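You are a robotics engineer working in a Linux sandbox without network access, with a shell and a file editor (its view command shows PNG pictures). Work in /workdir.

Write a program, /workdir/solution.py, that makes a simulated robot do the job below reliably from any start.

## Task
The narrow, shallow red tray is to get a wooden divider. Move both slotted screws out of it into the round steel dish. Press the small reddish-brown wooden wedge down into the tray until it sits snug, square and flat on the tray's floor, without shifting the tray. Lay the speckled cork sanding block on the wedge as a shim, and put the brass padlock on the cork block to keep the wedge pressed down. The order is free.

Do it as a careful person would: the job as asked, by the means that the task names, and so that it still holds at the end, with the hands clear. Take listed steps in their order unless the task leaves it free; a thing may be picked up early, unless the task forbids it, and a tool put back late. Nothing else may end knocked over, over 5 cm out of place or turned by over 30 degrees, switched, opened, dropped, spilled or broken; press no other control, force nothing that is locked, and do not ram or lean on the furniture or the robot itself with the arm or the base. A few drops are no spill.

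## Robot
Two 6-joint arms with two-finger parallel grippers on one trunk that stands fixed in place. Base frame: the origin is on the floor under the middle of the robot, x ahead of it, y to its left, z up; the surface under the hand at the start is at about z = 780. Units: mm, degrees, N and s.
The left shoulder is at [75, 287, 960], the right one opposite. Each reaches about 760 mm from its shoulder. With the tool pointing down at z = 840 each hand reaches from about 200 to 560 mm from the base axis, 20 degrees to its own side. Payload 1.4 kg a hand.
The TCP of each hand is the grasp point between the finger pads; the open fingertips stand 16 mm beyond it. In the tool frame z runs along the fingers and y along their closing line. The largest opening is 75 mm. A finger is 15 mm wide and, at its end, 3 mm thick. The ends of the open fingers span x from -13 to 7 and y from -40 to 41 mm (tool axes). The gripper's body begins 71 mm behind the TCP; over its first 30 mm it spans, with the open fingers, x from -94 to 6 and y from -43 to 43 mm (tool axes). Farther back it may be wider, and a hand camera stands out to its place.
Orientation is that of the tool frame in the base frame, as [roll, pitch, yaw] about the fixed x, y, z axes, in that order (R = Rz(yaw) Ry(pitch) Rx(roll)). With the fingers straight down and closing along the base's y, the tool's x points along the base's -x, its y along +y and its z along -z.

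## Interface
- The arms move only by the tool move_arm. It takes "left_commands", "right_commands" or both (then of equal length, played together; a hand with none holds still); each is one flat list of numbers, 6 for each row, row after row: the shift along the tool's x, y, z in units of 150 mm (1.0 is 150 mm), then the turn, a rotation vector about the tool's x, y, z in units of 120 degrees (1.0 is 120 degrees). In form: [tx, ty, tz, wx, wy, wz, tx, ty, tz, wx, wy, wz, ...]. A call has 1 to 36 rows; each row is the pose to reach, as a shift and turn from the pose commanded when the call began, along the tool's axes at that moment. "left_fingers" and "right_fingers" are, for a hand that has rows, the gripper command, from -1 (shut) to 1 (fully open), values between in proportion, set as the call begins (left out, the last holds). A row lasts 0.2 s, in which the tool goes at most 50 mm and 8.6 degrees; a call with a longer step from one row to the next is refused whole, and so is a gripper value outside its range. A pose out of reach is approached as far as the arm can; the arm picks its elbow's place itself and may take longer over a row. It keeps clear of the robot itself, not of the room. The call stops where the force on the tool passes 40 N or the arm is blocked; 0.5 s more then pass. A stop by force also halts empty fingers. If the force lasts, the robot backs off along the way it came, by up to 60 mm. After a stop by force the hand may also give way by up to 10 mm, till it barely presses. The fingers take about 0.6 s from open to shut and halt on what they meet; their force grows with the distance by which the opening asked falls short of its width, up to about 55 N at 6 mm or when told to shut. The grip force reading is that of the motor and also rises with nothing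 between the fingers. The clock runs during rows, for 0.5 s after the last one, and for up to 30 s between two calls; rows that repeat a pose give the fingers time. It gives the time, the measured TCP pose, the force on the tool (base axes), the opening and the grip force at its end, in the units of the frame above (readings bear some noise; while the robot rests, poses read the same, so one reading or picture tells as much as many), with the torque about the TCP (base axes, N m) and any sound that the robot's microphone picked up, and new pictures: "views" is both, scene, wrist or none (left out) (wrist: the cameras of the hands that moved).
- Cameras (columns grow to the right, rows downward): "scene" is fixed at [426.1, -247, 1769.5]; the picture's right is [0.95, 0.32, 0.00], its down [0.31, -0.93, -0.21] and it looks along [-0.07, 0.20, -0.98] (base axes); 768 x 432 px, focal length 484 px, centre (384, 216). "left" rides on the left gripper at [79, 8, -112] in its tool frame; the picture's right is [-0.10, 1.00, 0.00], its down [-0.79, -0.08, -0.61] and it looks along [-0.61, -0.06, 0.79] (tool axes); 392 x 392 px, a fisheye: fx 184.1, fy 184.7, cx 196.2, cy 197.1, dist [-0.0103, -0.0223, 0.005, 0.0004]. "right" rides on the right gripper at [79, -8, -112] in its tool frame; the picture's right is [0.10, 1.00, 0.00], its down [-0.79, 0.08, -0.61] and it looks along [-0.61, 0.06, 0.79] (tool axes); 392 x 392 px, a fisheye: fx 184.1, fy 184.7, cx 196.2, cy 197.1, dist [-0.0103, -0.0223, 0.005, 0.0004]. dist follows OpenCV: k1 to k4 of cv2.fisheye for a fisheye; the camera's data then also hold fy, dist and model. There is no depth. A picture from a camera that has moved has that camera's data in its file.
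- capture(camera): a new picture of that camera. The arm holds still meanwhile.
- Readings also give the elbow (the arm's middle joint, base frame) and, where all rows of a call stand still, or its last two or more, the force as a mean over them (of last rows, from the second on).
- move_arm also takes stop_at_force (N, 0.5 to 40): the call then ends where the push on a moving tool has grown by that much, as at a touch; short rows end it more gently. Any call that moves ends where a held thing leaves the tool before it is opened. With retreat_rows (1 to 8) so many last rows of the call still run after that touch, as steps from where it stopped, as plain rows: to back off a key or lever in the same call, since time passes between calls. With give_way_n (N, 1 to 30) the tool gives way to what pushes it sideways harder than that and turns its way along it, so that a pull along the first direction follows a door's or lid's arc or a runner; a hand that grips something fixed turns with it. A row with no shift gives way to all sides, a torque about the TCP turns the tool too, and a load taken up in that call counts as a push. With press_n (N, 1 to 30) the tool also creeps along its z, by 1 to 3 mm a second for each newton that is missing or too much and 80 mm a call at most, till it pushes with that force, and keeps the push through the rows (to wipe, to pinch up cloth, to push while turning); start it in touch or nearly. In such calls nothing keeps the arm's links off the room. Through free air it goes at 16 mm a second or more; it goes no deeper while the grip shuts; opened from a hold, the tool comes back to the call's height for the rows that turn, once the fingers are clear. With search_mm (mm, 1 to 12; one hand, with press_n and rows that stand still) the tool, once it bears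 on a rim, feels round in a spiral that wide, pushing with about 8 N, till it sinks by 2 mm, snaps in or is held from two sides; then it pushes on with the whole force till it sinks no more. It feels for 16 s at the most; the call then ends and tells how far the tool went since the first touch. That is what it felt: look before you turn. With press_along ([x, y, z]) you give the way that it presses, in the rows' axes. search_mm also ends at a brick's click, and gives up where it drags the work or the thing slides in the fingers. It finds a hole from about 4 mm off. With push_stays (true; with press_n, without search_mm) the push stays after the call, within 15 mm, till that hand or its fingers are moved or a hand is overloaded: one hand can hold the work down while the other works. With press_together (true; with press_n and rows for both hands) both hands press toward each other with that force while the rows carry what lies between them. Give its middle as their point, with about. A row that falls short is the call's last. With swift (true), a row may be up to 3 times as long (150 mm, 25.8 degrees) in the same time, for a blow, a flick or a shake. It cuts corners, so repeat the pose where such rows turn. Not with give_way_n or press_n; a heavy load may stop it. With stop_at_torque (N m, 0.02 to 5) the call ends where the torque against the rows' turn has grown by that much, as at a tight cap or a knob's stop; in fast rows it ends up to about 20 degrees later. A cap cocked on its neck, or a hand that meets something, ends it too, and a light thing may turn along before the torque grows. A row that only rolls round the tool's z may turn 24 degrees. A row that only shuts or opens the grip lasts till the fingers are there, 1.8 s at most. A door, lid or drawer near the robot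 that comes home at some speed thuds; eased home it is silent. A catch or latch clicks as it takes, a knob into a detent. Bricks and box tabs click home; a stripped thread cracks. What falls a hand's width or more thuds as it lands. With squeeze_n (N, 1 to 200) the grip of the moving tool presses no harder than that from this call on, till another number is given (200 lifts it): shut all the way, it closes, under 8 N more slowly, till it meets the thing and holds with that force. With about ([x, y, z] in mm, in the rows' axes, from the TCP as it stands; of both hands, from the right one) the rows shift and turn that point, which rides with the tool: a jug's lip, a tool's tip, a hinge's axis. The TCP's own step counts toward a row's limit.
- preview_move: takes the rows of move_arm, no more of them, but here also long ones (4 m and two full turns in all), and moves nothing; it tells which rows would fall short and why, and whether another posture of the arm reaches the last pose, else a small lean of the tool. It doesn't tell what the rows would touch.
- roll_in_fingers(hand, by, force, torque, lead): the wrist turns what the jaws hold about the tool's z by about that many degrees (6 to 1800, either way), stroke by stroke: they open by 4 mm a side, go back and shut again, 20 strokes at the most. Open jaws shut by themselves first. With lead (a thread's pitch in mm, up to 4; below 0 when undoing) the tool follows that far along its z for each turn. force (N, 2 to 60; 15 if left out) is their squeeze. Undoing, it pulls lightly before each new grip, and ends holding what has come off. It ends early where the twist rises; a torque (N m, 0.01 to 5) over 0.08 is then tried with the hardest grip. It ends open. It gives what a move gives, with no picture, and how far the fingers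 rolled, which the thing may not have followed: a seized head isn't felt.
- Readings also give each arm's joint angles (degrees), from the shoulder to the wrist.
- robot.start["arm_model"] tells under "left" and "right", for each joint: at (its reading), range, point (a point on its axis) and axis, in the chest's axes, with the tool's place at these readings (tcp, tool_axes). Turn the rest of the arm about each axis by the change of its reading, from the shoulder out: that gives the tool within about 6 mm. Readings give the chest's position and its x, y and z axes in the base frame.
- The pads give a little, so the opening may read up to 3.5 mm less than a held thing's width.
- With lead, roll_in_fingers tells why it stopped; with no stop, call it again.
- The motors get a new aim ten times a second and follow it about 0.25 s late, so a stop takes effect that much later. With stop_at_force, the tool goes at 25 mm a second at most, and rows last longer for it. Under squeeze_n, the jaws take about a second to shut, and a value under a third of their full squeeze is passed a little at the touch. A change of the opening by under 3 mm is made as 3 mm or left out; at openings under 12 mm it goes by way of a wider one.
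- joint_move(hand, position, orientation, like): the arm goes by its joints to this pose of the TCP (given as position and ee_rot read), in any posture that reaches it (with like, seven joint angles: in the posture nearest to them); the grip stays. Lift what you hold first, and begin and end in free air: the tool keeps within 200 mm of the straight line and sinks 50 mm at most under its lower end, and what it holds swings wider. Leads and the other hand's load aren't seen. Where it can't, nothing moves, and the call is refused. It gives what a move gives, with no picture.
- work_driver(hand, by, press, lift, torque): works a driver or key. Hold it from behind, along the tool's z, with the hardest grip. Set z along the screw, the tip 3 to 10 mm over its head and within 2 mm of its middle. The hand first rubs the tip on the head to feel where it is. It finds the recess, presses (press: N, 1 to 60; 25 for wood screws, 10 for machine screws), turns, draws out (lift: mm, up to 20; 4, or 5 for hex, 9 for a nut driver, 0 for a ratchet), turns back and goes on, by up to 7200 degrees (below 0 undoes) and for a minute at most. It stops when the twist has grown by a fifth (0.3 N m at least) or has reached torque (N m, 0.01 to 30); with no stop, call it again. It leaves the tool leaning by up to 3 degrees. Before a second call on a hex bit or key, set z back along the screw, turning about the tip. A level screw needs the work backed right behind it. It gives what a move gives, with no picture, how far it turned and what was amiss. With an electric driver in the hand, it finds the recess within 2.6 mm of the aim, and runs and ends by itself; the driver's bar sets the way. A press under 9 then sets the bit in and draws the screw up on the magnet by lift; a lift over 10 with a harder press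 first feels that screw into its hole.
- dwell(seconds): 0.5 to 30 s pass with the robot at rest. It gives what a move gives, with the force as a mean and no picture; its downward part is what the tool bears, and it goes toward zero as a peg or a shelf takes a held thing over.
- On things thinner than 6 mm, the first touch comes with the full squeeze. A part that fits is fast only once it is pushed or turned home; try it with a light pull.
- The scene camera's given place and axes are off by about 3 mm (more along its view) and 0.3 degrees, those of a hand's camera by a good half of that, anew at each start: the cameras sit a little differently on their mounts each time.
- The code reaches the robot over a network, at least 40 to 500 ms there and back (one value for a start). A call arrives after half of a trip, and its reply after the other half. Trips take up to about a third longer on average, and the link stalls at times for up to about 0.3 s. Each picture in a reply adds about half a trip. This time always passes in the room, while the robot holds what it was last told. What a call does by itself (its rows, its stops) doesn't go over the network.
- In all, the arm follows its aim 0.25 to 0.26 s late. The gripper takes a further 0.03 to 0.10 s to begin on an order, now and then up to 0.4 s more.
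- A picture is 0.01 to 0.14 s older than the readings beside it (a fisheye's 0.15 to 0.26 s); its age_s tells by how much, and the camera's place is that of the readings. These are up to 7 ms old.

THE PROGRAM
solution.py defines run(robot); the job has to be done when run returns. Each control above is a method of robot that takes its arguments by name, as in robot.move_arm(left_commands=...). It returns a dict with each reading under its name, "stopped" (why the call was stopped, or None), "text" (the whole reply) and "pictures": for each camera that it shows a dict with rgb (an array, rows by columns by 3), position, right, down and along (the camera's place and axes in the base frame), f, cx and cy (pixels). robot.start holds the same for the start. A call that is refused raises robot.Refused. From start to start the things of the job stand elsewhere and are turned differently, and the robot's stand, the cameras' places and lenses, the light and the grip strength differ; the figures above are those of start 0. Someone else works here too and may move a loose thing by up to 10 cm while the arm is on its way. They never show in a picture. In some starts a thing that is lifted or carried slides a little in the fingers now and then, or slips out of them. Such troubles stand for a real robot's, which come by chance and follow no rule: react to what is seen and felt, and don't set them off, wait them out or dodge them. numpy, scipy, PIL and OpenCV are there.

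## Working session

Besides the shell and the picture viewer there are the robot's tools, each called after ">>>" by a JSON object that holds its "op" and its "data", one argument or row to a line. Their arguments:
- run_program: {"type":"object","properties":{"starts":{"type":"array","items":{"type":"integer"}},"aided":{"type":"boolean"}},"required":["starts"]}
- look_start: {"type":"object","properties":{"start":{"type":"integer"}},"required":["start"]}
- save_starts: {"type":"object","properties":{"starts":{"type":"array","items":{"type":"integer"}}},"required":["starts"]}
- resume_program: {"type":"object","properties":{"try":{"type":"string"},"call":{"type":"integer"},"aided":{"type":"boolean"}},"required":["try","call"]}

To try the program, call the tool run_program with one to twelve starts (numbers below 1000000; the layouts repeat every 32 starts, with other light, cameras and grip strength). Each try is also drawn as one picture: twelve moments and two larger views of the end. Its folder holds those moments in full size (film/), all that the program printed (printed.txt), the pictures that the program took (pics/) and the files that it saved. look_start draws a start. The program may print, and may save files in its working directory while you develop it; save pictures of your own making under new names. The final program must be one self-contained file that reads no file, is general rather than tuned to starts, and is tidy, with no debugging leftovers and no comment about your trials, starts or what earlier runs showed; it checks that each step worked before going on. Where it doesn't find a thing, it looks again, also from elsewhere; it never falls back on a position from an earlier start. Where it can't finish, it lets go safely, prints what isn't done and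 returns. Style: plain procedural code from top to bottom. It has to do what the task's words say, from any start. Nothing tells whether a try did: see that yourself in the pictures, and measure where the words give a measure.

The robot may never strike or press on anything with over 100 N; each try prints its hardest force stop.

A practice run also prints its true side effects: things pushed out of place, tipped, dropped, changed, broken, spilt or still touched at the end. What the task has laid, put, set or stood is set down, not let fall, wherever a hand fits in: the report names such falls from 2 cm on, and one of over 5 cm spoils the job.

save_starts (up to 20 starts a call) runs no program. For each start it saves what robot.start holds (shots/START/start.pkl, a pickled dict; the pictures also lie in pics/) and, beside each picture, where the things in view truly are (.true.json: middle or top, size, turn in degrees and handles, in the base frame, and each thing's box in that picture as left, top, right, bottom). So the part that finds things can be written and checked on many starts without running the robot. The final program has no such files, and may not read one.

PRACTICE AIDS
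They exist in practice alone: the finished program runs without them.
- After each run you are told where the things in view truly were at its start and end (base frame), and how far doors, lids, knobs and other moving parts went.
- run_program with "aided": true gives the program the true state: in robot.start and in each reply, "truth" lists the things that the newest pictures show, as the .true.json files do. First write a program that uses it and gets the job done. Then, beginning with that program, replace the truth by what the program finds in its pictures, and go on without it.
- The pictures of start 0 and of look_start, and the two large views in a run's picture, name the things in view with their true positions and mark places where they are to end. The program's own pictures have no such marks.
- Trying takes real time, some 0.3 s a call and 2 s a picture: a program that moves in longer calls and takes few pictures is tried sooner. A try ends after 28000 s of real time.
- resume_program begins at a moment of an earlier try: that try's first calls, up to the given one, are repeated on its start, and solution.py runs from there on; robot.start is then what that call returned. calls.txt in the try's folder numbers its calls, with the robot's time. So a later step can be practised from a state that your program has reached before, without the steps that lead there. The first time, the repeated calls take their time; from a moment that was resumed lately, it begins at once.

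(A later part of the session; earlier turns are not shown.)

```bash
cd /workdir; wc -l src/*.py; cat src/a_geom.py src/b_see.py
```

```text
  139 src/a_geom.py
  377 src/b_see.py
  142 src/c_arm.py
   49 src/d_hand.py
  197 src/e_map.py
  200 src/f_plan.py
   96 src/g_move.py
  162 src/h_find.py
  179 src/i_hand.py
  127 src/j_job.py
 1668 total
import itertools

import cv2
import numpy as np
from scipy.spatial.transform import Rotation

# Units are mm and degrees. A pose is a 4 x 4 matrix in the base frame.
BENCH = 780.0
UP = np.array([0.0, 0.0, 1.0])


# ---------------------------------------------------------------- geometry

def turn(vector):
    return cv2.Rodrigues(np.radians(np.asarray(vector, float)))[0]


def turn_of(matrix):
    return Rotation.from_matrix(matrix).as_rotvec(degrees=True)


def pose(position=(0, 0, 0), yaw=0.0, axes=None):
    result = np.eye(4)
    result[:3, :3] = turn(UP * yaw) if axes is None else axes
    result[:3, 3] = position
    return result


def yaw_of(frame):
    return np.degrees(np.arctan2(frame[1, 0] - frame[0, 1], frame[0, 0] + frame[1, 1]))


def wrap(angle, period=360.0):
    return (angle + period / 2) % period - period / 2


def carry(frame, points):
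    return np.asarray(points, float) @ frame[:3, :3].T + frame[:3, 3]


def nudged(frame, change):
    """The pose shifted by change[:3] and turned about its own origin by change[3:]."""
    return pose(frame[:3, 3] + change[:3], axes=turn(change[3:]) @ frame[:3, :3])


def lifted(frame, height):
    return pose(frame[:3, 3] + UP * height, axes=frame[:3, :3])


def tilt_of(frame):
    return np.degrees(np.arccos(np.clip(frame[2, 2], -1, 1)))


def apart(frame, other):
    """The level distance between two poses."""
    return np.linalg.norm(frame[:2, 3] - other[:2, 3])


def change_between(old, new):
    return np.r_[new[:3, 3] - old[:3, 3], turn_of(new[:3, :3] @ old[:3, :3].T)]


def unit(vectors):
    return vectors / np.maximum(np.linalg.norm(vectors, axis=-1, keepdims=True), 1e-9)


# ---------------------------------------------------------------- shapes of the things

def rectangle(length, width, x=0.0, y=0.0):
    return np.array([[-1, -1], [1, -1], [1, 1], [-1, 1]]) * [length / 2, width / 2] + [x, y]


def circle(radius, count=24):
    angles = np.arange(count) * 2 * np.pi / count
    return radius * np.c_[np.cos(angles), np.sin(angles)]


def level(outline, z):
    return np.c_[outline, np.full(len(outline), float(z))]


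def solid(outline, low, high):
    """A convex prism as the half spaces normal . point <= offset."""
    along = unit(np.roll(outline, -1, 0) - outline)
    sides = np.c_[along[:, 1], -along[:, 0], np.zeros(len(outline))]
    return np.vstack([sides, UP, -UP]), np.r_[(sides[:, :2] * outline).sum(1), high, -low]


def edge_pieces(start, end, face, other_face, crease, step, trim=1.0):
    """An edge cut in pieces: middle, half length, both faces' normals, and whether it shows inside the outline."""
    length = np.linalg.norm(end - start)
    count = max(1, int(round((length - 2 * trim) / step)))
    half = (end - start) / length * (length - 2 * trim) / count / 2
    first = start + (end - start) / length * trim
    return [np.r_[first + half * (2 * i + 1), half, face, other_face, crease] for i in range(count)]


def prism(outline, height, step, rounding=0.0, creases=False, blur=0.7):
    """A shape with upright sides. Blur is by how many pixels a piece of its edges may be misjudged."""
    sides, trim = solid(outline, 0, 0)[0][:-2], 1 + rounding
    top, foot = level(outline, height / 2), level(outline, -height / 2)
    edges = []
    for i in range(len(outline)):
        j = (i + 1) % len(outline)
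        edges += edge_pieces(top[i], top[j], sides[i], UP, creases, step, trim)
        edges += edge_pieces(foot[i], foot[j], sides[i], -UP, creases, step, trim)
        edges += edge_pieces(foot[j], top[j], sides[i], sides[j], creases, step, trim)
    return {"outline": outline, "height": height, "edges": np.array(edges), "corners": np.vstack([top, foot]),
            "solids": [solid(outline, -height / 2, height / 2)], "rounding": rounding, "blur": blur}


def make_shapes():
    tray = prism(rectangle(130, 70), 12, 8, rounding=1.0)
    tray["solids"] = [solid(rectangle(130, 70), -6, -2)]
    for wall in (rectangle(130, 3, 0, 33.5), rectangle(130, 3, 0, -33.5),
                 rectangle(3, 70, 63.5, 0), rectangle(3, 70, -63.5, 0)):
        tray["solids"].append(solid(wall, -6, 6))

    dish = prism(circle(55), 20, 14)
    rim = dish["edges"][dish["edges"][:, 11] > 0.5]
    rim[:, 6:9], rim[:, 9:12] = UP + 0.01 * rim[:, 6:9], 0.01 * rim[:, 6:9] - UP
    dish.update(edges=rim, corners=level(circle(55), 10))

    wedge = prism(np.array([[-29, -22.5], [21, -11.5], [29, 17.5], [-17, 22.5]]), 18, 6, creases=True)

    cork = prism(rectangle(110, 62), 30, 11, rounding=4.0, blur=1.3)

    padlock = prism(rectangle(40, 35), 15, 6, rounding=2.5, blur=0.9)
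    bow = np.radians(np.arange(0, 181, 30))
    padlock["shackle"] = level(np.vstack([[[12, 21], [12, 26], [-12, 21], [-12, 26]],
                                          np.c_[12 * np.cos(bow), 30 + 12 * np.sin(bow)]]), 0)
    padlock["solids"].append(solid(rectangle(32, 28, 0, 31), -4, 4))

    screw = prism(circle(5, 6), 13, 6)
    screw["rings"] = [level(circle(radius, 12), z) for radius, z in ((5, 6.5), (2, 3), (2, -6.5))]
    return {"tray": tray, "dish": dish, "wedge": wedge, "cork": cork, "padlock": padlock, "screw": screw}


SHAPES = make_shapes()


# ---------------------------------------------------------------- pictures

FINE = (3, 2, 2, 1.5, 1.5)
COARSE = (12, 9, 7, 5, 5, 4) + FINE


def project(view, points):
    """Pixels of points given in the base frame."""
    frame = view["pose"]
    x, y, z = np.moveaxis((np.asarray(points, float) - frame[:3, 3]) @ frame[:3, :3], -1, 0)
    if view["dist"] is None:
        scale = 1 / np.maximum(z, 1e-3)
    else:
        radius = np.hypot(x, y) + 1e-9
        angle = np.arctan2(radius, z)
        scale = angle * np.polyval(np.r_[view["dist"][::-1], 1], np.minimum(angle, 1.6) ** 2) / radius
    return np.stack([x * scale, y * scale], -1) * view["focal"] + view["centre"]


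def rays(view, pixels):
    """Directions in the base frame along which pixels look."""
    flat = (np.asarray(pixels, float) - view["centre"]) / view["focal"]
    if view["dist"] is None:
        local = np.concatenate([flat, np.ones(flat.shape[:-1] + (1,))], -1)
    else:
        radius = np.linalg.norm(flat, axis=-1, keepdims=True)
        angle = radius
        for _ in range(6):
            angle = radius / np.polyval(np.r_[view["dist"][::-1], 1], np.minimum(angle, 1.6) ** 2)
        local = np.concatenate([unit(flat) * np.sin(angle), np.cos(angle)], -1)
    return unit(local @ view["pose"][:3, :3].T)


def on_plane(view, pixels, z):
    origin, ways = view["pose"][:3, 3], rays(view, pixels)
    return origin + ways * ((z - origin[2]) / np.minimum(ways[..., 2:], -1e-3))


def sample(image, pixels):
    flat = np.clip(pixels, -10, 5000).astype(np.float32).reshape(-1, pixels.shape[-2], 2)
    values = cv2.remap(image, flat, None, cv2.INTER_LINEAR)
    return values.reshape(pixels.shape[:-1] + image.shape[2:])


def ramp(values, zero, one):
    return np.clip((values - zero) / (one - zero), 0, 1)


def bench_grid(step, z=BENCH):
    x, y = np.meshgrid(np.arange(150, 800, step), np.arange(-560, 560, step))
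    return np.stack([x, y, np.full(x.shape, z)], -1).astype(float)


def speckle_of(rgb):
    """How much the brightness varies in all directions at once. Wood grain and edges vary in one only."""
    down, right = np.gradient(cv2.GaussianBlur(np.log(rgb.mean(-1) + 20), (0, 0), 0.7))
    limit = np.minimum(1, 0.05 / (np.hypot(down, right) + 1e-6)) ** 2
    a, b, c = [cv2.GaussianBlur(part * limit, (0, 0), 1.6) for part in (right * right, right * down, down * down)]
    return np.sqrt(np.maximum((a + c) / 2 - np.hypot((a - c) / 2, b), 0))


def oddness_of(rgb):
    """How much a pixel differs from its surroundings, in tint above all."""
    smooth = cv2.GaussianBlur(rgb, (0, 0), 0.6)
    change = np.log(smooth + 15) - np.log(cv2.medianBlur(smooth.astype(np.uint8), 17) + 15.0)
    light = change.mean(-1)
    return np.linalg.norm(change - light[..., None], axis=-1) + 0.4 * abs(light)


def lens_of(picture, frame=None):
    if frame is None:
        frame = pose(picture["position"], axes=np.array([picture[k] for k in ("right", "down", "along")]).T)
    return {"pose": frame, "dist": None if picture.get("dist") is None else np.asarray(picture["dist"], float),
            "focal": np.array([picture["f"], picture.get("fy", picture["f"])], float),
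            "centre": np.array([picture["cx"], picture["cy"]], float) - 0.5}


def make_view(picture, frame=None, covered=None):
    """A picture with its colours taken relative to the bench's wood, and a map of likeness for each material."""
    view = lens_of(picture, frame)
    rgb = view["rgb"] = np.asarray(picture["rgb"], np.float32)
    rows, columns = np.indices(rgb.shape[:2])
    free = np.ones(rgb.shape[:2], bool)
    if view["dist"] is not None:
        free = np.hypot(columns - view["centre"][0], rows - view["centre"][1]) < min(rgb.shape[:2]) / 2 - 5
    if covered is not None:
        free &= ~covered
    view["free"] = free.astype(np.float32)

    smooth = cv2.GaussianBlur(rgb, (0, 0), 0.8)
    logs = np.log(smooth + 8)
    red, yellow = logs[..., 0] - logs[..., 1], logs[..., 1] - logs[..., 2]
    spots = on_plane(view, np.stack([columns, rows], -1), BENCH)
    wood = free & (abs(spots[..., 0] - 550) < 350) & (abs(spots[..., 1]) < 500)
    wood &= (red > 0.06) & (red < 0.32) & (yellow > 0.1) & (yellow < 0.42) & (smooth[..., 0] > 50)
    bench = np.median(smooth[wood], 0) if wood.sum() > 200 else np.array([170.0, 140.0, 108.0])

    light = logs.mean(-1) - np.log(bench + 8).mean()
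    red, yellow = red - np.log((bench[0] + 8) / (bench[1] + 8)), yellow - np.log((bench[1] + 8) / (bench[2] + 8))
    rose, rich = red - 0.6 * yellow, yellow + 0.6 * red
    plain = (wood & (abs(rose) < 0.035) & (abs(rich) < 0.1)).astype(np.float32)
    share = cv2.blur(plain, (81, 81)) + 0.05
    rose, rich = [(tint - cv2.blur(tint * plain, (81, 81)) / share).astype(np.float32) for tint in (rose, rich)]
    speckle = speckle_of(rgb)
    speckle = ramp(speckle - 1.3 * np.median(speckle[plain > 0] if plain.any() else 0.006), 0.005, 0.012)
    lit = ramp(light, -1.4, -0.9)
    steel = ramp(rich, -0.12, -0.24) * ramp(abs(rose), 0.2, 0.1) * ramp(rich, -0.65, -0.5)
    blue = smooth / bench @ [-0.45, -0.55, 1] / ((smooth / bench).mean(-1) + 0.05)
    view["like"] = {
        "tray": ramp(rose, 0.3, 0.55) * ramp(light, -2, -1.6),
        "dish": steel * lit,
        "wedge": ramp(rose, 0.02, 0.05) * ramp(rose, 0.4, 0.25) * ramp(rich, -0.14, -0.06) * lit,
        "cork": np.maximum(ramp(rich, 0.04, 0.12), speckle * ramp(rich, -0.1, -0.03)) * ramp(rose, 0.3, 0.2) * lit,
        "padlock": np.maximum(ramp(rose, -0.035, -0.075) * ramp(rich, -0.3, -0.2) * lit,
                              np.maximum(ramp(smooth[..., :2].min(-1), 225, 245), ramp(light, 0.45, 0.6))),
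        "shackle": steel,
        "screw": ((ramp(blue, 0, 0.4) + ramp(oddness_of(rgb), 0.06, 0.35)) / 2).astype(np.float32),
        "bench": plain}
    mix = np.array([[1 / 3, 1 / 3, 1 / 3], [4, -6.4, 2.4], [1.2, 0.8, -2]])
    view["colour"] = (cv2.GaussianBlur(rgb, (0, 0), 0.6) / bench @ mix.T).astype(np.float32)
    return view


def hidden(points, eye, name, things):
    """Which of the points have another thing between them and the eye."""
    blocked = np.zeros(len(points), bool)
    for other, frame in things.items():
        if other == name:
            continue
        inverse = np.linalg.inv(frame)
        start = carry(inverse, eye)
        ways = carry(inverse, points) - start
        for normals, offsets in SHAPES[other]["solids"]:
            slope, room = ways @ normals.T, offsets + 1.0 - normals @ start
            at = room / np.where(abs(slope) < 1e-9, 1e-9, slope)
            enter = np.where(slope < 0, at, 0).max(1)
            leave = np.where(slope >= 0, at, 1).min(1)
            blocked |= (enter < leave) & (enter < 0.99)
    return blocked


def seen_edges(view, name, frame, things):
    """The pieces of a thing's edges that the view shows: places, pixels, half lengths, outward normals,
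    and which of them are on its outline."""
    shape, eye = SHAPES[name], view["pose"][:3, 3]
    edges = shape["edges"]
    towards = carry(np.linalg.inv(frame), eye) - edges[:, :3]
    faces = edges[:, 6:9] + edges[:, 9:12]
    first, second = (towards * edges[:, 6:9]).sum(1) > 0, (towards * edges[:, 9:12]).sum(1) > 0
    outward = unit(np.cross(edges[:, 3:6], towards))
    outward *= np.where((outward * faces).sum(1) < 0, -1, 1)[:, None]
    middles = edges[:, :3] + shape["rounding"] * (outward - faces)
    points = carry(frame, middles)
    pixels = project(view, points)
    half = project(view, carry(frame, middles + edges[:, 3:6])) - pixels
    normal = unit(half[:, ::-1] * [1, -1])
    normal *= np.where(((project(view, carry(frame, middles + outward)) - pixels) * normal).sum(1) < 0, -1, 1)[:, None]
    keep = ((first ^ second) | (first & second & (edges[:, 12] > 0))) & (np.linalg.norm(half, axis=1) > 0.15)
    keep[keep] = ~hidden(points[keep], eye, name, things)
    return points[keep], pixels[keep], half[keep], normal[keep], (first ^ second)[keep]


def profiles(view, image, pixels, half, normal, offsets):
    """The image's values across each piece of edge, and where the view is free there."""
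    along = np.array([-0.8, -0.4, 0, 0.4, 0.8])
    spots = (pixels[:, None, None] + half[:, None, None] * along[:, None, None]
             + normal[:, None, None] * offsets[:, None])
    return sample(image, spots).mean(1), sample(view["free"], spots).min(1) > 0.99


def region_offsets(view, name, pixels, half, normal, reach):
    """How far along its normal the thing's material ends at each piece, with a weight."""
    offsets = np.arange(-reach - 4, reach + 4.1)
    like, free = profiles(view, view["like"][name], pixels, half, normal, offsets)
    sums, seen = np.cumsum(like, 1), np.cumsum(free, 1)
    step = (2 * sums[:, 4:-4] - sums[:, :-8] - sums[:, 8:]) / 4 * (seen[:, 8:] - seen[:, :-8] == 8)
    best = (step * np.exp(-0.5 * (offsets[4:-4] / reach) ** 2)).argmax(1)
    return offsets[4:-4][best] + 0.5, ramp(step[np.arange(len(best)), best], 0.15, 0.6), free.mean(1) > 0.5


def edge_offsets(view, pixels, half, normal, reach):
    """How far along its normal the colour steps at each piece, with a weight that is zero where no edge is seen."""
    offsets = np.arange(-reach - 1.25, reach + 1.3, 0.25)
    colour, free = profiles(view, view["colour"], pixels, half, normal, offsets)
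    offsets, strength, free = offsets[3:-3], np.linalg.norm(colour[:, 6:] - colour[:, :-6], axis=-1), free.all(1)
    peak = np.zeros(strength.shape, bool)
    peak[:, 1:-1] = (strength[:, 1:-1] >= strength[:, :-2]) & (strength[:, 1:-1] > strength[:, 2:])
    merit = peak * np.sqrt(strength) * np.exp(-0.5 * (offsets / reach) ** 2)
    best, rows = np.clip(merit.argmax(1), 1, len(offsets) - 2), np.arange(len(pixels))
    before, top, after = strength[rows, best - 1], strength[rows, best], strength[rows, best + 1]
    fine = np.clip(0.5 * (before - after) / np.minimum(before - 2 * top + after, -1e-6), -1, 1)
    return offsets[best] + 0.25 * fine, ramp(top, 0.04, 0.2) * (merit.max(1) > 0) * free, free


def pixel_slopes(view, points, normal):
    """Pixels that a point moves along its normal for each mm along x, y and z."""
    moved = project(view, points[:, None] + 0.1 * np.eye(3)) - project(view, points)[:, None]
    return (moved * normal[:, None]).sum(-1) / 0.1


def fit(view, things, names, doubt, pivot=None, held=None, shifts=None, reaches=FINE):
    """Moves the camera about pivot, and the named things, until their edges lie on the picture's.

    Doubt is the covariance of these changes, six for the camera and six for each thing. The held thing moves with
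    the camera. Shifts are pixels by which things are already known to be off. Gives the new view and things, the
    changes with the doubt that remains, and for each thing the share of its visible edges that were met and how
    many these are.
    """
    firmness = np.linalg.inv(doubt + 1e-6 * np.eye(len(doubt)))
    anchor = pose(view["pose"][:3, 3] if pivot is None else pivot)
    change = np.zeros(len(doubt))
    now, placed, met = dict(view), dict(things), {name: (0.0, 0) for name in names}
    targets = {n: project(view, carry(things[n], SHAPES[n]["corners"].mean(0))) + s for n, s in (shifts or {}).items()}
    for reach in [None] * 2 * bool(targets) + list(reaches):
        known, pull = firmness.copy(), -firmness @ change
        for index, name in enumerate(names):
            if reach is None:
                if name not in targets:
                    continue
                points, normal = carry(placed[name], [SHAPES[name]["corners"].mean(0)] * 2), np.eye(2)
                miss, weight = targets[name] - project(now, points[0]), np.full(2, 0.3)
            else:
                points, pixels, half, normal, outline = seen_edges(now, name, placed[name], placed)
                if not len(points):
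                    continue
                if reach > 4:
                    miss, weight, free = region_offsets(now, name, pixels, half, normal, reach)
                    weight = weight * outline / 2 ** 2
                else:
                    miss, weight, free = edge_offsets(now, pixels, half, normal, reach)
                    blur = SHAPES[name]["blur"]
                    met[name] = (((abs(miss) < 0.3 + blur) * np.sqrt(weight)).sum() / max(free.sum(), 1), free.sum())
                    weight = weight / blur ** 2
                weight = weight * np.minimum(np.linalg.norm(half, axis=1) / 2, 1) / (1 + (miss / (0.5 * reach)) ** 2) ** 2
            slope = pixel_slopes(now, points, normal)
            rows = np.zeros((len(points), len(change)))
            rows[:, 6 * index + 6:6 * index + 12] = np.c_[slope, np.radians(np.cross(points - placed[name][:3, 3], slope))]
            if name != held:
                rows[:, :6] = -np.c_[slope, np.radians(np.cross(points - anchor[:3, 3] - change[:3], slope))]
            known += (rows.T * weight) @ rows
            pull += (rows.T * weight) @ miss
        change += np.linalg.solve(known, pull)
        motion = nudged(anchor, change[:6]) @ np.linalg.inv(anchor)
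        now["pose"] = motion @ view["pose"]
        for index, name in enumerate(names):
            placed[name] = nudged(things[name], change[6 * index + 6:6 * index + 12])
            if name == held:
                placed[name] = motion @ placed[name]
    return {"view": now, "things": placed, "change": change, "doubt": np.linalg.inv(known), "met": met}


def spread(*deviations):
    return np.diag(np.concatenate(deviations) ** 2.0)


def likeness(view, name, frame, things, shifts):
    """How well the thing fits the picture, from 0 to about 1, at each of these shifts in pixels."""
    points, pixels, half, normal, outline = seen_edges(view, name, frame, things)
    if outline.sum() < 4:
        return np.zeros(len(shifts))

    def mean_at(image, spots, least):
        spots = spots + shifts[:, None]
        free = sample(view["free"], spots)
        return (sample(image, spots) * free).sum(1) / np.maximum(free.sum(1), least * spots.shape[1])

    shape = SHAPES[name]
    top = level(shape["outline"][::max(1, len(shape["outline"]) // 8)], shape["height"] / 2)
    face = carry(frame, np.vstack([top * [k, k, 1] for k in (0.25, 0.6)] + [(top + np.roll(top, 1, 0)) * [0.35, 0.35, 0.5]]))
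    face = face[~hidden(face, view["pose"][:3, 3], name, things)]
    like, margin, edge_share = view["like"][name], *((2.0, 0.25) if name == "cork" else (1.0, 0.4))
    within = mean_at(like, np.vstack([(pixels - 1.5 * margin * normal)[outline], project(view, face)]), 0.5)
    around = mean_at(like, (pixels + 2.5 * margin * normal)[outline], 0.5)
    spots = pixels + shifts[:, None]
    step = np.linalg.norm(sample(view["colour"], spots + normal) - sample(view["colour"], spots - normal), axis=-1)
    free = sample(view["free"], spots)
    edges = (ramp(step, 0.04, 0.25) * free).sum(1) / np.maximum(free.sum(1), 0.5 * len(pixels))
    score = (1 - edge_share) * (within - around) + edge_share * edges
    if name == "padlock":
        score = 0.75 * score + 0.25 * mean_at(view["like"]["shackle"], project(view, carry(frame, shape["shackle"])), 0.5)
    return score


def pixel_grid(reach, step=1.0):
    line = np.arange(-round(reach / step), round(reach / step) + 1) * step
    return np.stack(np.meshgrid(line, line), -1).reshape(-1, 2)


def best_shift(view, name, frame, things, reach):
    shifts = pixel_grid(reach, max(1.0, reach / 12))
    scores = likeness(view, name, frame, things, shifts)
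    shifts = shifts[scores.argmax()] + pixel_grid(2, 0.5)
    scores = likeness(view, name, frame, things, shifts)
    return scores.max(), shifts[scores.argmax()]


def blobs(view, name, z, near, radius, count):
    """Places on the plane z, within the arms' reach, where a patch of the thing's colour and size stands out."""
    grid = bench_grid(3, z)
    pixels = project(view, grid)
    like = sample(view["like"][name] * view["free"], pixels)
    size = max(3.0, np.sqrt(cv2.contourArea(SHAPES[name]["outline"].astype(np.float32))) / 3)
    score = cv2.GaussianBlur(like, (0, 0), 0.3 * size) - cv2.GaussianBlur(like, (0, 0), 0.8 * size)
    score[np.hypot(grid[..., 0] - 75, abs(grid[..., 1]) - 287) > 700] = 0
    if near is not None:
        score[np.linalg.norm(grid[..., :2] - near[:2], axis=-1) > radius] = 0
    peaks = (score == cv2.dilate(score, np.ones((int(size) | 1, int(size) | 1)))) & (score > 0.08)
    return grid[peaks][np.argsort(-score[peaks])[:count]]


FLAT = np.array([1, 1, 0, 0, 0, 1.0])
YAW_RANGE = {"tray": 180, "dish": 1, "wedge": 360, "cork": 180, "padlock": 360}


def refine(view, name, frame, things, deviations, reaches):
    """Fits one thing alone. Gives its likeness and its pose."""
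    frame = fit(view, {**things, name: frame}, [name], spread(np.zeros(6), deviations), reaches=reaches)["things"][name]
    return likeness(view, name, frame, things, np.zeros((1, 2)))[0], frame


def search(view, name, things, near=None, radius=0.0, floor=BENCH):
    """Likely poses for a thing that lies flat on the plane floor, each with its likeness."""
    z = floor + SHAPES[name]["height"] / 2
    found = []
    for spot in blobs(view, name, z, near, radius, 6):
        middle = project(view, spot)
        scale = view["focal"][0] / np.linalg.norm(spot - view["pose"][:3, 3])
        reach = scale * (9 if name in ("wedge", "padlock") else 18)
        shifts = pixel_grid(reach, max(1.0, reach / 6))
        trials = []
        for yaw in range(0, YAW_RANGE[name], 10):
            scores = likeness(view, name, pose(spot, yaw), things, shifts)
            trials.append((scores.max(), pose(on_plane(view, middle + shifts[scores.argmax()], z), yaw)))
        for score, frame in sorted(trials, key=lambda trial: -trial[0])[:5]:
            if score > 0.2:
                found.append(refine(view, name, frame, things, 10 * FLAT, (5, 5) + FINE))
    for score, frame in sorted(found, key=lambda trial: -trial[0])[:3]:
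        for _ in range(2):
            found.append(refine(view, name, frame, things, 15 * FLAT, (18, 15) + COARSE))
            frame = found[-1][1]
    return found


def screw_at(spot, floor, axis=None):
    """A screw that stands head up on the plane floor, or lies there with its head towards the yaw axis."""
    if axis is None:
        return pose([spot[0], spot[1], floor + 6.5])
    return pose([spot[0], spot[1], floor + 3.4], axes=turn(UP * axis) @ turn([0, 77, 0]))


def match_screw(view, frame, reach):
    """Shifts a screw's pose, by up to reach mm on its level, to where its outline fits the picture best."""
    middle = project(view, frame[:3, 3])
    step = 0.4 * view["focal"][0] / np.linalg.norm(frame[:3, 3] - view["pose"][:3, 3])
    head, neck, tip = [(project(view, carry(frame, ring)) - middle) / step + 30 for ring in SHAPES["screw"]["rings"]]
    outline = np.zeros((61, 61), np.float32)
    for part in (np.vstack([head, neck]), np.vstack([neck, tip])):
        cv2.fillConvexPoly(outline, cv2.convexHull((16 * part).round().astype(np.int32)), 1, shift=4)
    outline = cv2.GaussianBlur(outline, (0, 0), 1 / step)
    slack = int(reach / 0.4)
    spots = middle + step * pixel_grid(30 + slack).reshape(61 + 2 * slack, -1, 2)
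    patch = sample(view["like"]["screw"] * view["free"], spots)
    scores = cv2.matchTemplate(patch, outline, cv2.TM_CCOEFF_NORMED)
    scores *= ramp(cv2.matchTemplate(patch, outline - outline.mean(), cv2.TM_CCORR) / outline.var() / outline.size, 0.1, 0.4)
    _, score, _, best = cv2.minMaxLoc(scores)
    return score, pose(on_plane(view, middle + step * (np.array(best) - slack), frame[2, 3]), axes=frame[:3, :3])


def search_screw(view, spot, floor, reach):
    """The best of the ways in which a screw may rest near this spot, and how well it fits."""
    standing = screw_at(spot, floor)
    score, frame = match_screw(view, standing, reach)
    trials = [(score + 0.03, frame), match_screw(view, standing @ pose(axes=turn([180, 0, 0])), reach)]
    trials += [match_screw(view, screw_at(spot, floor, axis), reach) for axis in range(0, 360, 15)]
    return max(trials, key=lambda trial: trial[0])
```

```bash
cd /workdir; cat src/c_arm.py src/d_hand.py src/e_map.py
```

```text
# ---------------------------------------------------------------- the arms

SHOULDER_OUT, UPPER_ARM, FOREARM, WRIST_LINK = 20.0, 264.0, 252.2, 73.7
WRIST_TO_TCP = np.array([44.0, 0.0, 166.5])
LOWEST, HIGHEST = np.array([[-140, -80, 15, -74, -85, -116], [165, 110, 155, 101, 85, 116]])
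BACKLASH = 0.16
STIFFNESS = np.radians([80, 80, 80, 10, 10, 10])  # N m for each degree by which a joint trails its aim


def joints_for(arm, frames):
    """Joint angles for tool poses (azimuth, shoulder, elbow, pitch, swing, roll)."""
    frames = np.asarray(frames).reshape(-1, 4, 4)
    wrist = frames[:, :3, 3] - frames[:, :3, :3] @ WRIST_TO_TCP - arm["base"]
    azimuth = np.arctan2(wrist[:, 1], wrist[:, 0])
    local = Rotation.from_rotvec(-azimuth[:, None] * UP) * Rotation.from_matrix(frames[:, :3, :3])
    pitch, swing, roll = local.as_euler("YXZ").T
    pitch = pitch % (2 * np.pi)
    out = np.hypot(wrist[:, 0], wrist[:, 1]) - SHOULDER_OUT - WRIST_LINK * np.sin(pitch)
    rise = wrist[:, 2] - WRIST_LINK * np.cos(pitch)
    span = np.hypot(out, rise)
    elbow = np.arccos(np.clip((span ** 2 - UPPER_ARM ** 2 - FOREARM ** 2) / (2 * UPPER_ARM * FOREARM), -1, 1))
    shoulder = np.arctan2(out, rise) - np.arctan2(FOREARM * np.sin(elbow), UPPER_ARM + FOREARM * np.cos(elbow))
    return np.degrees(np.c_[azimuth, shoulder, elbow, pitch - shoulder - elbow, swing, roll])


def spare_of(joints):
    """How far joint angles keep from the arm's limits, roughly in mm at the tool."""
    return (np.minimum(joints - LOWEST, HIGHEST - joints) * [3, 3, 0.8, 3, 3, 2]).min(-1)


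def within_limits(joints):
    """The nearest joint angles that the arm can hold. With its elbow straight it would settle slowly, or jam."""
    bend = np.maximum(LOWEST[2] - joints[:, 2], 0)
    return np.clip(joints + np.outer(bend, [0, -0.49, 1, -0.51, 0, 0]), LOWEST, HIGHEST)


def links_at(arm, joints):
    """The tool's pose at these joint angles, each joint's axis, and a point on it."""
    axes, point, spins, points = np.eye(3), arm["base"], [], []
    links = ([SHOULDER_OUT, 0, 0], UP * UPPER_ARM, UP * FOREARM, UP * WRIST_LINK, np.zeros(3), WRIST_TO_TCP)
    for angle, index, link in zip(joints, (2, 1, 1, 1, 0, 2), links):
        spins.append(axes[:, index])
        points.append(point)
        axes = axes @ turn(np.eye(3)[index] * angle)
        point = point + axes @ link
    return pose(point, axes=axes), np.array(spins), np.array(points)


def tool_at(arm, joints):
    return links_at(arm, joints)[0]


def slopes_at(arm, joints):
    """How the tool shifts and turns for a degree of each joint."""
    tool, spins, points = links_at(arm, joints)
    return np.c_[np.radians(np.cross(spins, tool[:3, 3] - points)), spins].T


def tool_pose(position, heading, lean):
    """Fingers down, the camera behind them as seen along heading, and the tips leaning that way by lean."""
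    return pose(position, axes=turn(UP * heading) @ turn([0, 180 - lean, 0]))


def play_at(joints):
    """How far each joint trails its aim. The shoulder's friction grows with its load."""
    return np.array([0.15 + BACKLASH, 0.45 + 0.5 * np.sin(np.radians(max(joints[1], 0))), 0.3, 0.22, 0.28, 0.27])


def note_readings(arm, reply, turned_at=None):
    """Takes the joints from a reply. The first joint's link trails its motor by the backlash."""
    hand = arm["hand"]
    axes = Rotation.from_euler("xyz", reply[hand + "_ee_rot"], degrees=True).as_matrix()
    joints = joints_for(arm, pose(reply[hand + "_position"], axes=axes))[0]
    link = arm.get("joints", joints)[0] if turned_at is None else turned_at
    joints[0] = np.clip(link, joints[0] - BACKLASH, joints[0] + BACKLASH)
    arm.update(joints=joints, gap=reply[hand + "_finger_gap"],
               force=np.array(reply.get(hand + "_mean force", reply[hand + "_wrist_force"])))


def new_arm(start, hand):
    base = np.array(start["arm_model"][hand]["point"][0]) * [1, 1, 0] + start["chest position"]
    arm = {"hand": hand, "base": base, "lag": np.zeros(6), "held": None}
    note_readings(arm, start)
    return arm


def send(robot, arm, aims, hold=2, fingers=None, **options):
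    """Plays joint aims as rows, and keeps track of how far each joint's aim is ahead of it."""
    hand = arm["hand"]
    path = [arm["joints"] + arm["lag"]]
    for aim in aims:
        step = change_between(tool_at(arm, path[-1]), tool_at(arm, aim))
        parts = int(max(np.linalg.norm(step[:3]) / 40, np.linalg.norm(step[3:]) / 7)) + 1
        path += list(np.linspace(path[-1], aim, parts + 1)[1:])
    path += [path[-1]] * hold
    if fingers is not None:
        options[hand + "_fingers"] = float(np.clip(fingers / 37.5 - 1, -1, 1))
    done, reply = 0, {"stopped": None}
    while done < len(path) - 1 and not reply["stopped"]:
        origin, rows = np.linalg.inv(tool_at(arm, path[done])), []
        for aim in path[done + 1:done + 33]:
            local = origin @ tool_at(arm, aim)
            rows += [*(local[:3, 3] / 150), *(turn_of(local[:3, :3]) / 120)]
        done += len(rows) // 6
        reply = robot.move_arm(**{hand + "_commands": [float(value) for value in rows]},
                               **{**options, "views": options.get("views", "none") if done == len(path) - 1 else "none"})
    far = [aim[0] for aim in path[1:] if abs(aim[0] - path[-1][0]) > 1]
    note_readings(arm, reply, far[-1] if far and not reply["stopped"] else None)
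    arm["lag"] = np.zeros(6) if reply["stopped"] else path[-1] - arm["joints"]
    return reply


def follow(robot, arm, frames, touching=False, **options):
    """Takes the tool's reading through these poses, aiming each joint ahead by what its friction holds back."""
    path = within_limits(joints_for(arm, frames))
    now, way, aims = arm["joints"], np.zeros(6), []
    for joints in path:
        moving = abs(joints - now) > 0.06
        way, now = np.where(moving, np.sign(joints - now), way), np.where(moving, joints, now)
        aims.append(now + way * play_at(joints))
    before = arm["joints"]
    reply = send(robot, arm, aims, hold=2 if path[-4:, 2].min() > 25 else 6, **options)
    if not (reply["stopped"] or touching):
        # What the joints that slid trail beyond their friction is a drift of the aim, mostly a shift.
        slid = (way != 0) & ((abs(arm["joints"] - before) > 0.2) | (np.ptp(path, axis=0) > 1))
        to_joints = np.linalg.inv(slopes_at(arm, arm["joints"]))
        drift = to_joints @ np.diag([1.2, 1.2, 1.2, 0.1, 0.1, 0.1]) ** 2 @ to_joints.T
        play = way * play_at(arm["joints"])
        noise = drift[np.ix_(slid, slid)] + 0.2 ** 2 * np.eye(slid.sum())
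        arm["lag"] -= drift[:, slid] @ np.linalg.solve(noise, (arm["lag"] - play)[slid])
        arm["lag"][slid] = np.clip(arm["lag"], play - 0.6, play + 0.6)[slid]
    return reply


def give_of(arm):
    """How far each joint's aim has to be ahead for a newton of push straight down, and the mm that the tool would
    sink by that in free air. Merely aiming the tool lower would let the soft wrist skid."""
    sinking = -slopes_at(arm, arm["joints"])[2]
    give = np.degrees(sinking) / 1000 / STIFFNESS
    return give, sinking @ give


# ---------------------------------------------------------------- the hands' cameras

# Sections of a finger in the tool frame: z, x of its back edge, thickness.
FINGER = np.array([[16, -4.5, 3.2], [14, -5.6, 4.0], [10, -9.5, 4.5], [6, -12.7, 5.3], [2.5, -16.2, 5.9],
                   [-2.5, -19.5, 6.8], [-7, -22.1, 7.5], [-11, -24.7, 8.7], [-15, -26.9, 10.2], [-19.5, -29.9, 12.2],
                   [-24, -33.1, 14.0], [-28, -35.4, 15.8], [-36, -40, 19.1], [-44, -44.6, 22.5], [-56, -52, 26], [-71, -60, 27]])
FINGER_FRONT = 5.0


def finger_corners(gap, side):
    """For each section of one finger its corners: inner back, inner front, outer front, outer back."""
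    z, back, thick = FINGER.T
    front, inner = np.full(len(z), FINGER_FRONT), np.full(len(z), gap / 2)
    return np.stack([np.c_[x, side * y, z] for x, y in
                     ((back, inner), (front, inner), (front, inner + thick), (back, inner + 0.3 * thick))], 1)


def open_fingers():
    edges = []
    for side in (1, -1):
        corners = finger_corners(75, side)
        for line in (corners[:12, 0], corners[:14, 2]):
            for start, end in zip(line, line[1:]):
                edges += edge_pieces(start, end, [1, 0, 0], [-1, 0, 0], False, 100, 0)
    return {"edges": np.array(edges), "corners": np.zeros((1, 3)), "solids": [], "rounding": 0.0, "blur": 0.5}


SHAPES["fingers"] = open_fingers()


def camera_mount(picture, tool):
    """Where the camera sits on the tool, from the outline of the open fingers in its picture."""
    view = fit(make_view(picture), {"fingers": tool}, ["fingers"], spread([2, 2, 2, 0.2, 0.2, 0.2], np.zeros(6)),
               reaches=(4,) + FINE)["view"]
    return np.linalg.inv(tool) @ view["pose"]


def hand_view(picture, tool, mount, gap):
    """The view of a hand's camera, with the hand's own parts masked."""
    lens = lens_of(picture, mount)
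    covered = np.zeros(np.shape(picture["rgb"])[:2], np.uint8)
    for side in (1, -1):
        pixels = project(lens, finger_corners(gap, side))
        for near, far in zip(pixels, pixels[1:]):
            cv2.fillConvexPoly(covered, cv2.convexHull(np.vstack([near, far]).round().astype(np.int32)), 1)
    covered[int(project(lens, [-5, 0, -58])[1]):] = 1
    return make_view(picture, tool @ mount, cv2.dilate(covered, np.ones((3, 3))) > 0)


# ---------------------------------------------------------------- the map

# The map holds the things' poses, the scene camera's pose and each arm's error, with one covariance for them all.
# An arm's error is made of offsets of its joints, a shift in the tool frame, a shift and a turn of its base,
# and a remainder that wanders as the arm changes its posture.
THINGS = ("tray", "dish", "cork", "wedge", "padlock")
ARM_DOUBT = np.array([0.1, 0.5, 0.5, 2.5, 1.2, 0.85, 1, 1, 4.6, 9.5, 2, 2, 0.5, 0.5, 0.5, 1, 1, 1, 0.3, 0.3, 0.3])
WANDER = np.repeat([1.0, 0.37], 3)
SLOTS = dict(zip(("scene", "left", "right") + THINGS, np.split(np.arange(78), [6, 27, 48, 54, 60, 66, 72])))
SLIDING = spread([0.7, 0.1, 0.7, 0.15, 0.8, 0.15])  # how a held thing may move in the tool frame between two looks
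ROUGH = np.array([12, 12, 0, 0, 0, 10.0])
TRAY_FLOOR = DISH_FLOOR = BENCH + 4
RESTS_ON = {"screw": "tray", "wedge": "tray", "cork": "wedge", "padlock": "cork"}
GOES_TO = {**RESTS_ON, "screw": "dish"}
RESTS_AT = {"screw": TRAY_FLOOR, "wedge": TRAY_FLOOR, "cork": TRAY_FLOOR + 18, "padlock": TRAY_FLOOR + 48}


def new_world(robot):
    start = robot.start
    world = {"robot": robot, "arms": {}, "things": {}, "scene": lens_of(start["pictures"]["scene"])["pose"],
             "other screws": [], "in dish": [], "trail": [], "mistakes": [], "pressed": False,
             "doubt": spread([3, 3, 5, 0.3, 0.3, 0.3], ARM_DOUBT, ARM_DOUBT, np.zeros(30))}
    for hand in ("left", "right"):
        arm = world["arms"][hand] = new_arm(start, hand)
        arm.update(mount=camera_mount(start["pictures"][hand], tool_at(arm, arm["joints"])), error=np.zeros(21), seen_at=arm["joints"])
    return world


def error_slopes(arm, joints):
    """How each part of an arm's error moves its tool."""
    tool, zero, one = tool_at(arm, joints), np.zeros((3, 3)), np.eye(3)
    lever = np.radians(np.cross(one, tool[:3, 3] - arm["base"])).T
    return np.hstack([slopes_at(arm, joints), np.block([[tool[:3, :3], one, lever], [zero, zero, one]]), np.eye(6)])


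def true_tool(arm, joints=None):
    """Where the tool truly is, now or at these readings of the joints."""
    joints = arm["joints"] if joints is None else joints
    return nudged(tool_at(arm, joints), error_slopes(arm, joints) @ arm["error"])


def reading_for(arm, frame):
    """What the arm has to read for its tool to be truly at this pose."""
    reading = frame
    for _ in range(3):
        error = error_slopes(arm, joints_for(arm, reading)[0]) @ arm["error"]
        reading = pose(frame[:3, 3] - error[:3], axes=turn(-error[3:]) @ frame[:3, :3])
    return reading


def enter(world, name, frame, deviations=ROUGH):
    """Puts a thing on the map, forgetting where it was."""
    world["things"][name] = frame
    if name in SLOTS:
        slot = SLOTS[name]
        world["doubt"][slot] = world["doubt"][:, slot] = 0
        world["doubt"][slot, slot] = np.square(deviations)


def is_within(frame, other, name, margin=0.0):
    """Whether the pose is over the outline of the named thing, which lies at other."""
    spot = carry(np.linalg.inv(other), frame[:3, 3])
    return cv2.pointPolygonTest(SHAPES[name]["outline"].astype(np.float32), spot[:2].tolist(), True) > -margin


def expected_shift(world, view, camera, pivot, name):
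    """The covariance, in pixels, of where a thing shows in the view."""
    points = np.tile(world["things"][name][:3, 3], (2, 1))
    slope = pixel_slopes(view, points, np.eye(2))
    rows = -np.c_[slope, np.radians(np.cross(points - pivot, slope))] @ camera
    rows[:, SLOTS[name][:3]] += slope
    return rows @ world["doubt"] @ rows.T + 2.0 ** 2 * np.eye(2)


def is_in_view(view, name, things):
    """Whether enough of a thing would show, near and steeply enough, to tell where it is."""
    way = view["pose"][:3, 3] - things[name][:3, 3]
    distance = np.linalg.norm(way)
    if view["dist"] is not None and (distance > 400 or way[2] < 0.2 * distance):
        return False
    pixels = seen_edges(view, name, things[name], things)[1]
    return len(pixels) >= 8 and sample(view["free"], pixels).sum() >= 7


def observe(world, view, camera, pivot, held=None):
    """Corrects the map by a view. Camera tells how the map's unknowns move that view about pivot, and held names a
    thing that moves with it. Gives the corrected view, with the poses of the things that it confirms."""
    things = {name: world["things"][name] for name in THINGS if name in world["things"]}
    shifts, moved = {}, set()
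    for name, frame in things.items():
        if not is_in_view(view, name, things):
            continue
        doubt = 16 * np.eye(2) if name == held else expected_shift(world, view, camera, pivot, name)
        score, shift = best_shift(view, name, frame, things, min(30, 3.5 * np.sqrt(np.linalg.eigvalsh(doubt)[1])))
        if score > 0.42:
            shifts[name] = shift

    def fit_all(loose):
        """Fits the things in view, supposing that the loose ones may have been moved."""
        doubt = world["doubt"].copy()
        for name in loose:
            doubt[SLOTS[name], SLOTS[name]] += (np.full(6, 4) if name == held else 4 * FLAT) ** 2
        rows = np.vstack([camera] + [np.eye(78)[SLOTS[name]] for name in shifts])
        prior = rows @ doubt @ rows.T + spread(*[[0.2, 0.2, 0.15, 0.07, 0.07, 0.15]] * (len(shifts) + 1))
        return doubt, rows, prior, fit(view, things, list(shifts), prior, pivot, held, shifts, COARSE)

    tried = set()
    while shifts:
        names = list(shifts)
        doubt, rows, prior, result = fit_all(moved)
        trace(world, "fit", view=view, result=result, prior=prior, shifts=dict(shifts))
        met = {name: share for name, (share, _) in result["met"].items()}
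        surprise = result["change"] * np.linalg.solve(prior, result["change"])
        worst = min(names, key=met.get)
        poor = [name for name in names if met[name] < 0.85 and name not in tried | moved]
        if poor:
            worst = min(poor, key=met.get)
            tried.add(worst)
            if fit_all(moved | {worst})[3]["met"][worst][0] > max(met[worst] + 0.13, 0.5):
                moved.add(worst)
        elif met[worst] <= 0.5:
            del shifts[worst]
            moved.discard(worst)
        elif surprise.sum() > 50 and not moved >= set(names):
            moved.add(max(set(names) - moved, key=lambda name: surprise.reshape(-1, 6)[names.index(name) + 1].sum()))
        else:
            break
    else:
        return {**view, "seen": {}}

    world["doubt"] = doubt
    gain = world["doubt"] @ rows.T @ np.linalg.inv(prior)
    world["doubt"] -= gain @ (prior - result["doubt"]) @ gain.T
    world["doubt"] = (world["doubt"] + world["doubt"].T) / 2
    change = gain @ result["change"]
    world["scene"] = nudged(world["scene"], change[SLOTS["scene"]])
    for hand, arm in world["arms"].items():
        arm["error"] = arm["error"] + change[SLOTS[hand]]
    for name in set(THINGS) & set(world["things"]):
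        world["things"][name] = nudged(world["things"][name], change[SLOTS[name]])
        world["doubt"][SLOTS[name], SLOTS[name]] += (0.2 * FLAT) ** 2 * (name in names)
    return {**result["view"], "seen": {name: result["things"][name] for name in names}}


def look_from_above(world, picture=None):
    picture = picture or world["robot"].capture(camera="scene")["pictures"]["scene"]
    view = make_view(picture, world["scene"])
    return {**observe(world, view, np.eye(78)[SLOTS["scene"]], world["scene"][:3, 3]), "picture": picture, "arm": None}


def notice_slide(world, arm, view):
    """Looks whether the held thing has slid far along the pads, or turned between them."""
    name, tool = arm["held"], true_tool(arm)
    frame, things = tool @ arm["in_hand"], {other: world["things"][other] for other in THINGS if other in world["things"]}
    score = refine(view, name, frame, things, np.ones(6), FINE)[0]
    if score < 0.75:
        starts = [nudged(frame, np.r_[0, 0, 0, angle * tool[:3, 1]]) for angle in (0, -12, 12, -24, 24)]
        best, slid = max((refine(view, name, start, things, np.full(6, 3), COARSE) for start in starts), key=lambda trial: trial[0])
        if best > max(score + 0.15, 0.65):
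            trace(world, "slid", score=score, best=best, change=change_between(frame, slid))
            arm.update(in_hand=np.linalg.inv(tool) @ slid, slack=spread(np.full(6, 2)))


def look(world, arm, picture=None):
    """Corrects the map, and the pose of what the hand holds, by a picture of that hand's camera."""
    hand = arm["hand"]
    picture = picture or world["robot"].capture(camera=hand)["pictures"][hand]
    travelled = np.linalg.norm((arm["joints"] - arm["seen_at"]) * [1, 1, 0.7, 0.5, 0.7, 0.5])
    world["doubt"][SLOTS[hand][-6:], SLOTS[hand][-6:]] += WANDER ** 2 * (travelled / 50 + 0.1)
    arm["seen_at"] = arm["joints"]
    camera = np.zeros((6, 78))
    camera[:, SLOTS[hand]] = error_slopes(arm, arm["joints"])
    tool = true_tool(arm)
    held, axes = arm["held"], np.kron(np.eye(2), tool[:3, :3])
    view = hand_view(picture, tool, arm["mount"], arm["gap"])
    if held in ("wedge", "cork"):
        notice_slide(world, arm, view)
    if held in THINGS:
        enter(world, held, tool @ arm["in_hand"])
        world["doubt"][np.ix_(SLOTS[held], SLOTS[held])] = axes @ (arm["slack"] + SLIDING) @ axes.T
    view = observe(world, view, camera, tool[:3, 3], held)
    if held in view["seen"]:
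        arm["in_hand"] = arm["mount"] @ np.linalg.inv(view["pose"]) @ view["seen"][held]
        arm["slack"] = axes.T @ world["doubt"][np.ix_(SLOTS[held], SLOTS[held])] @ axes
    world["things"].pop(held, None)
    trace(world, "look", arm=arm, view=view)
    return {**view, "picture": picture, "arm": arm}


def look_again(world, view):
    """Reads a view's picture anew, for things that have been put on the map since."""
    if view["arm"] is None:
        view.update(look_from_above(world, view["picture"]))
    else:
        view.update(look(world, view["arm"], view["picture"]))
```

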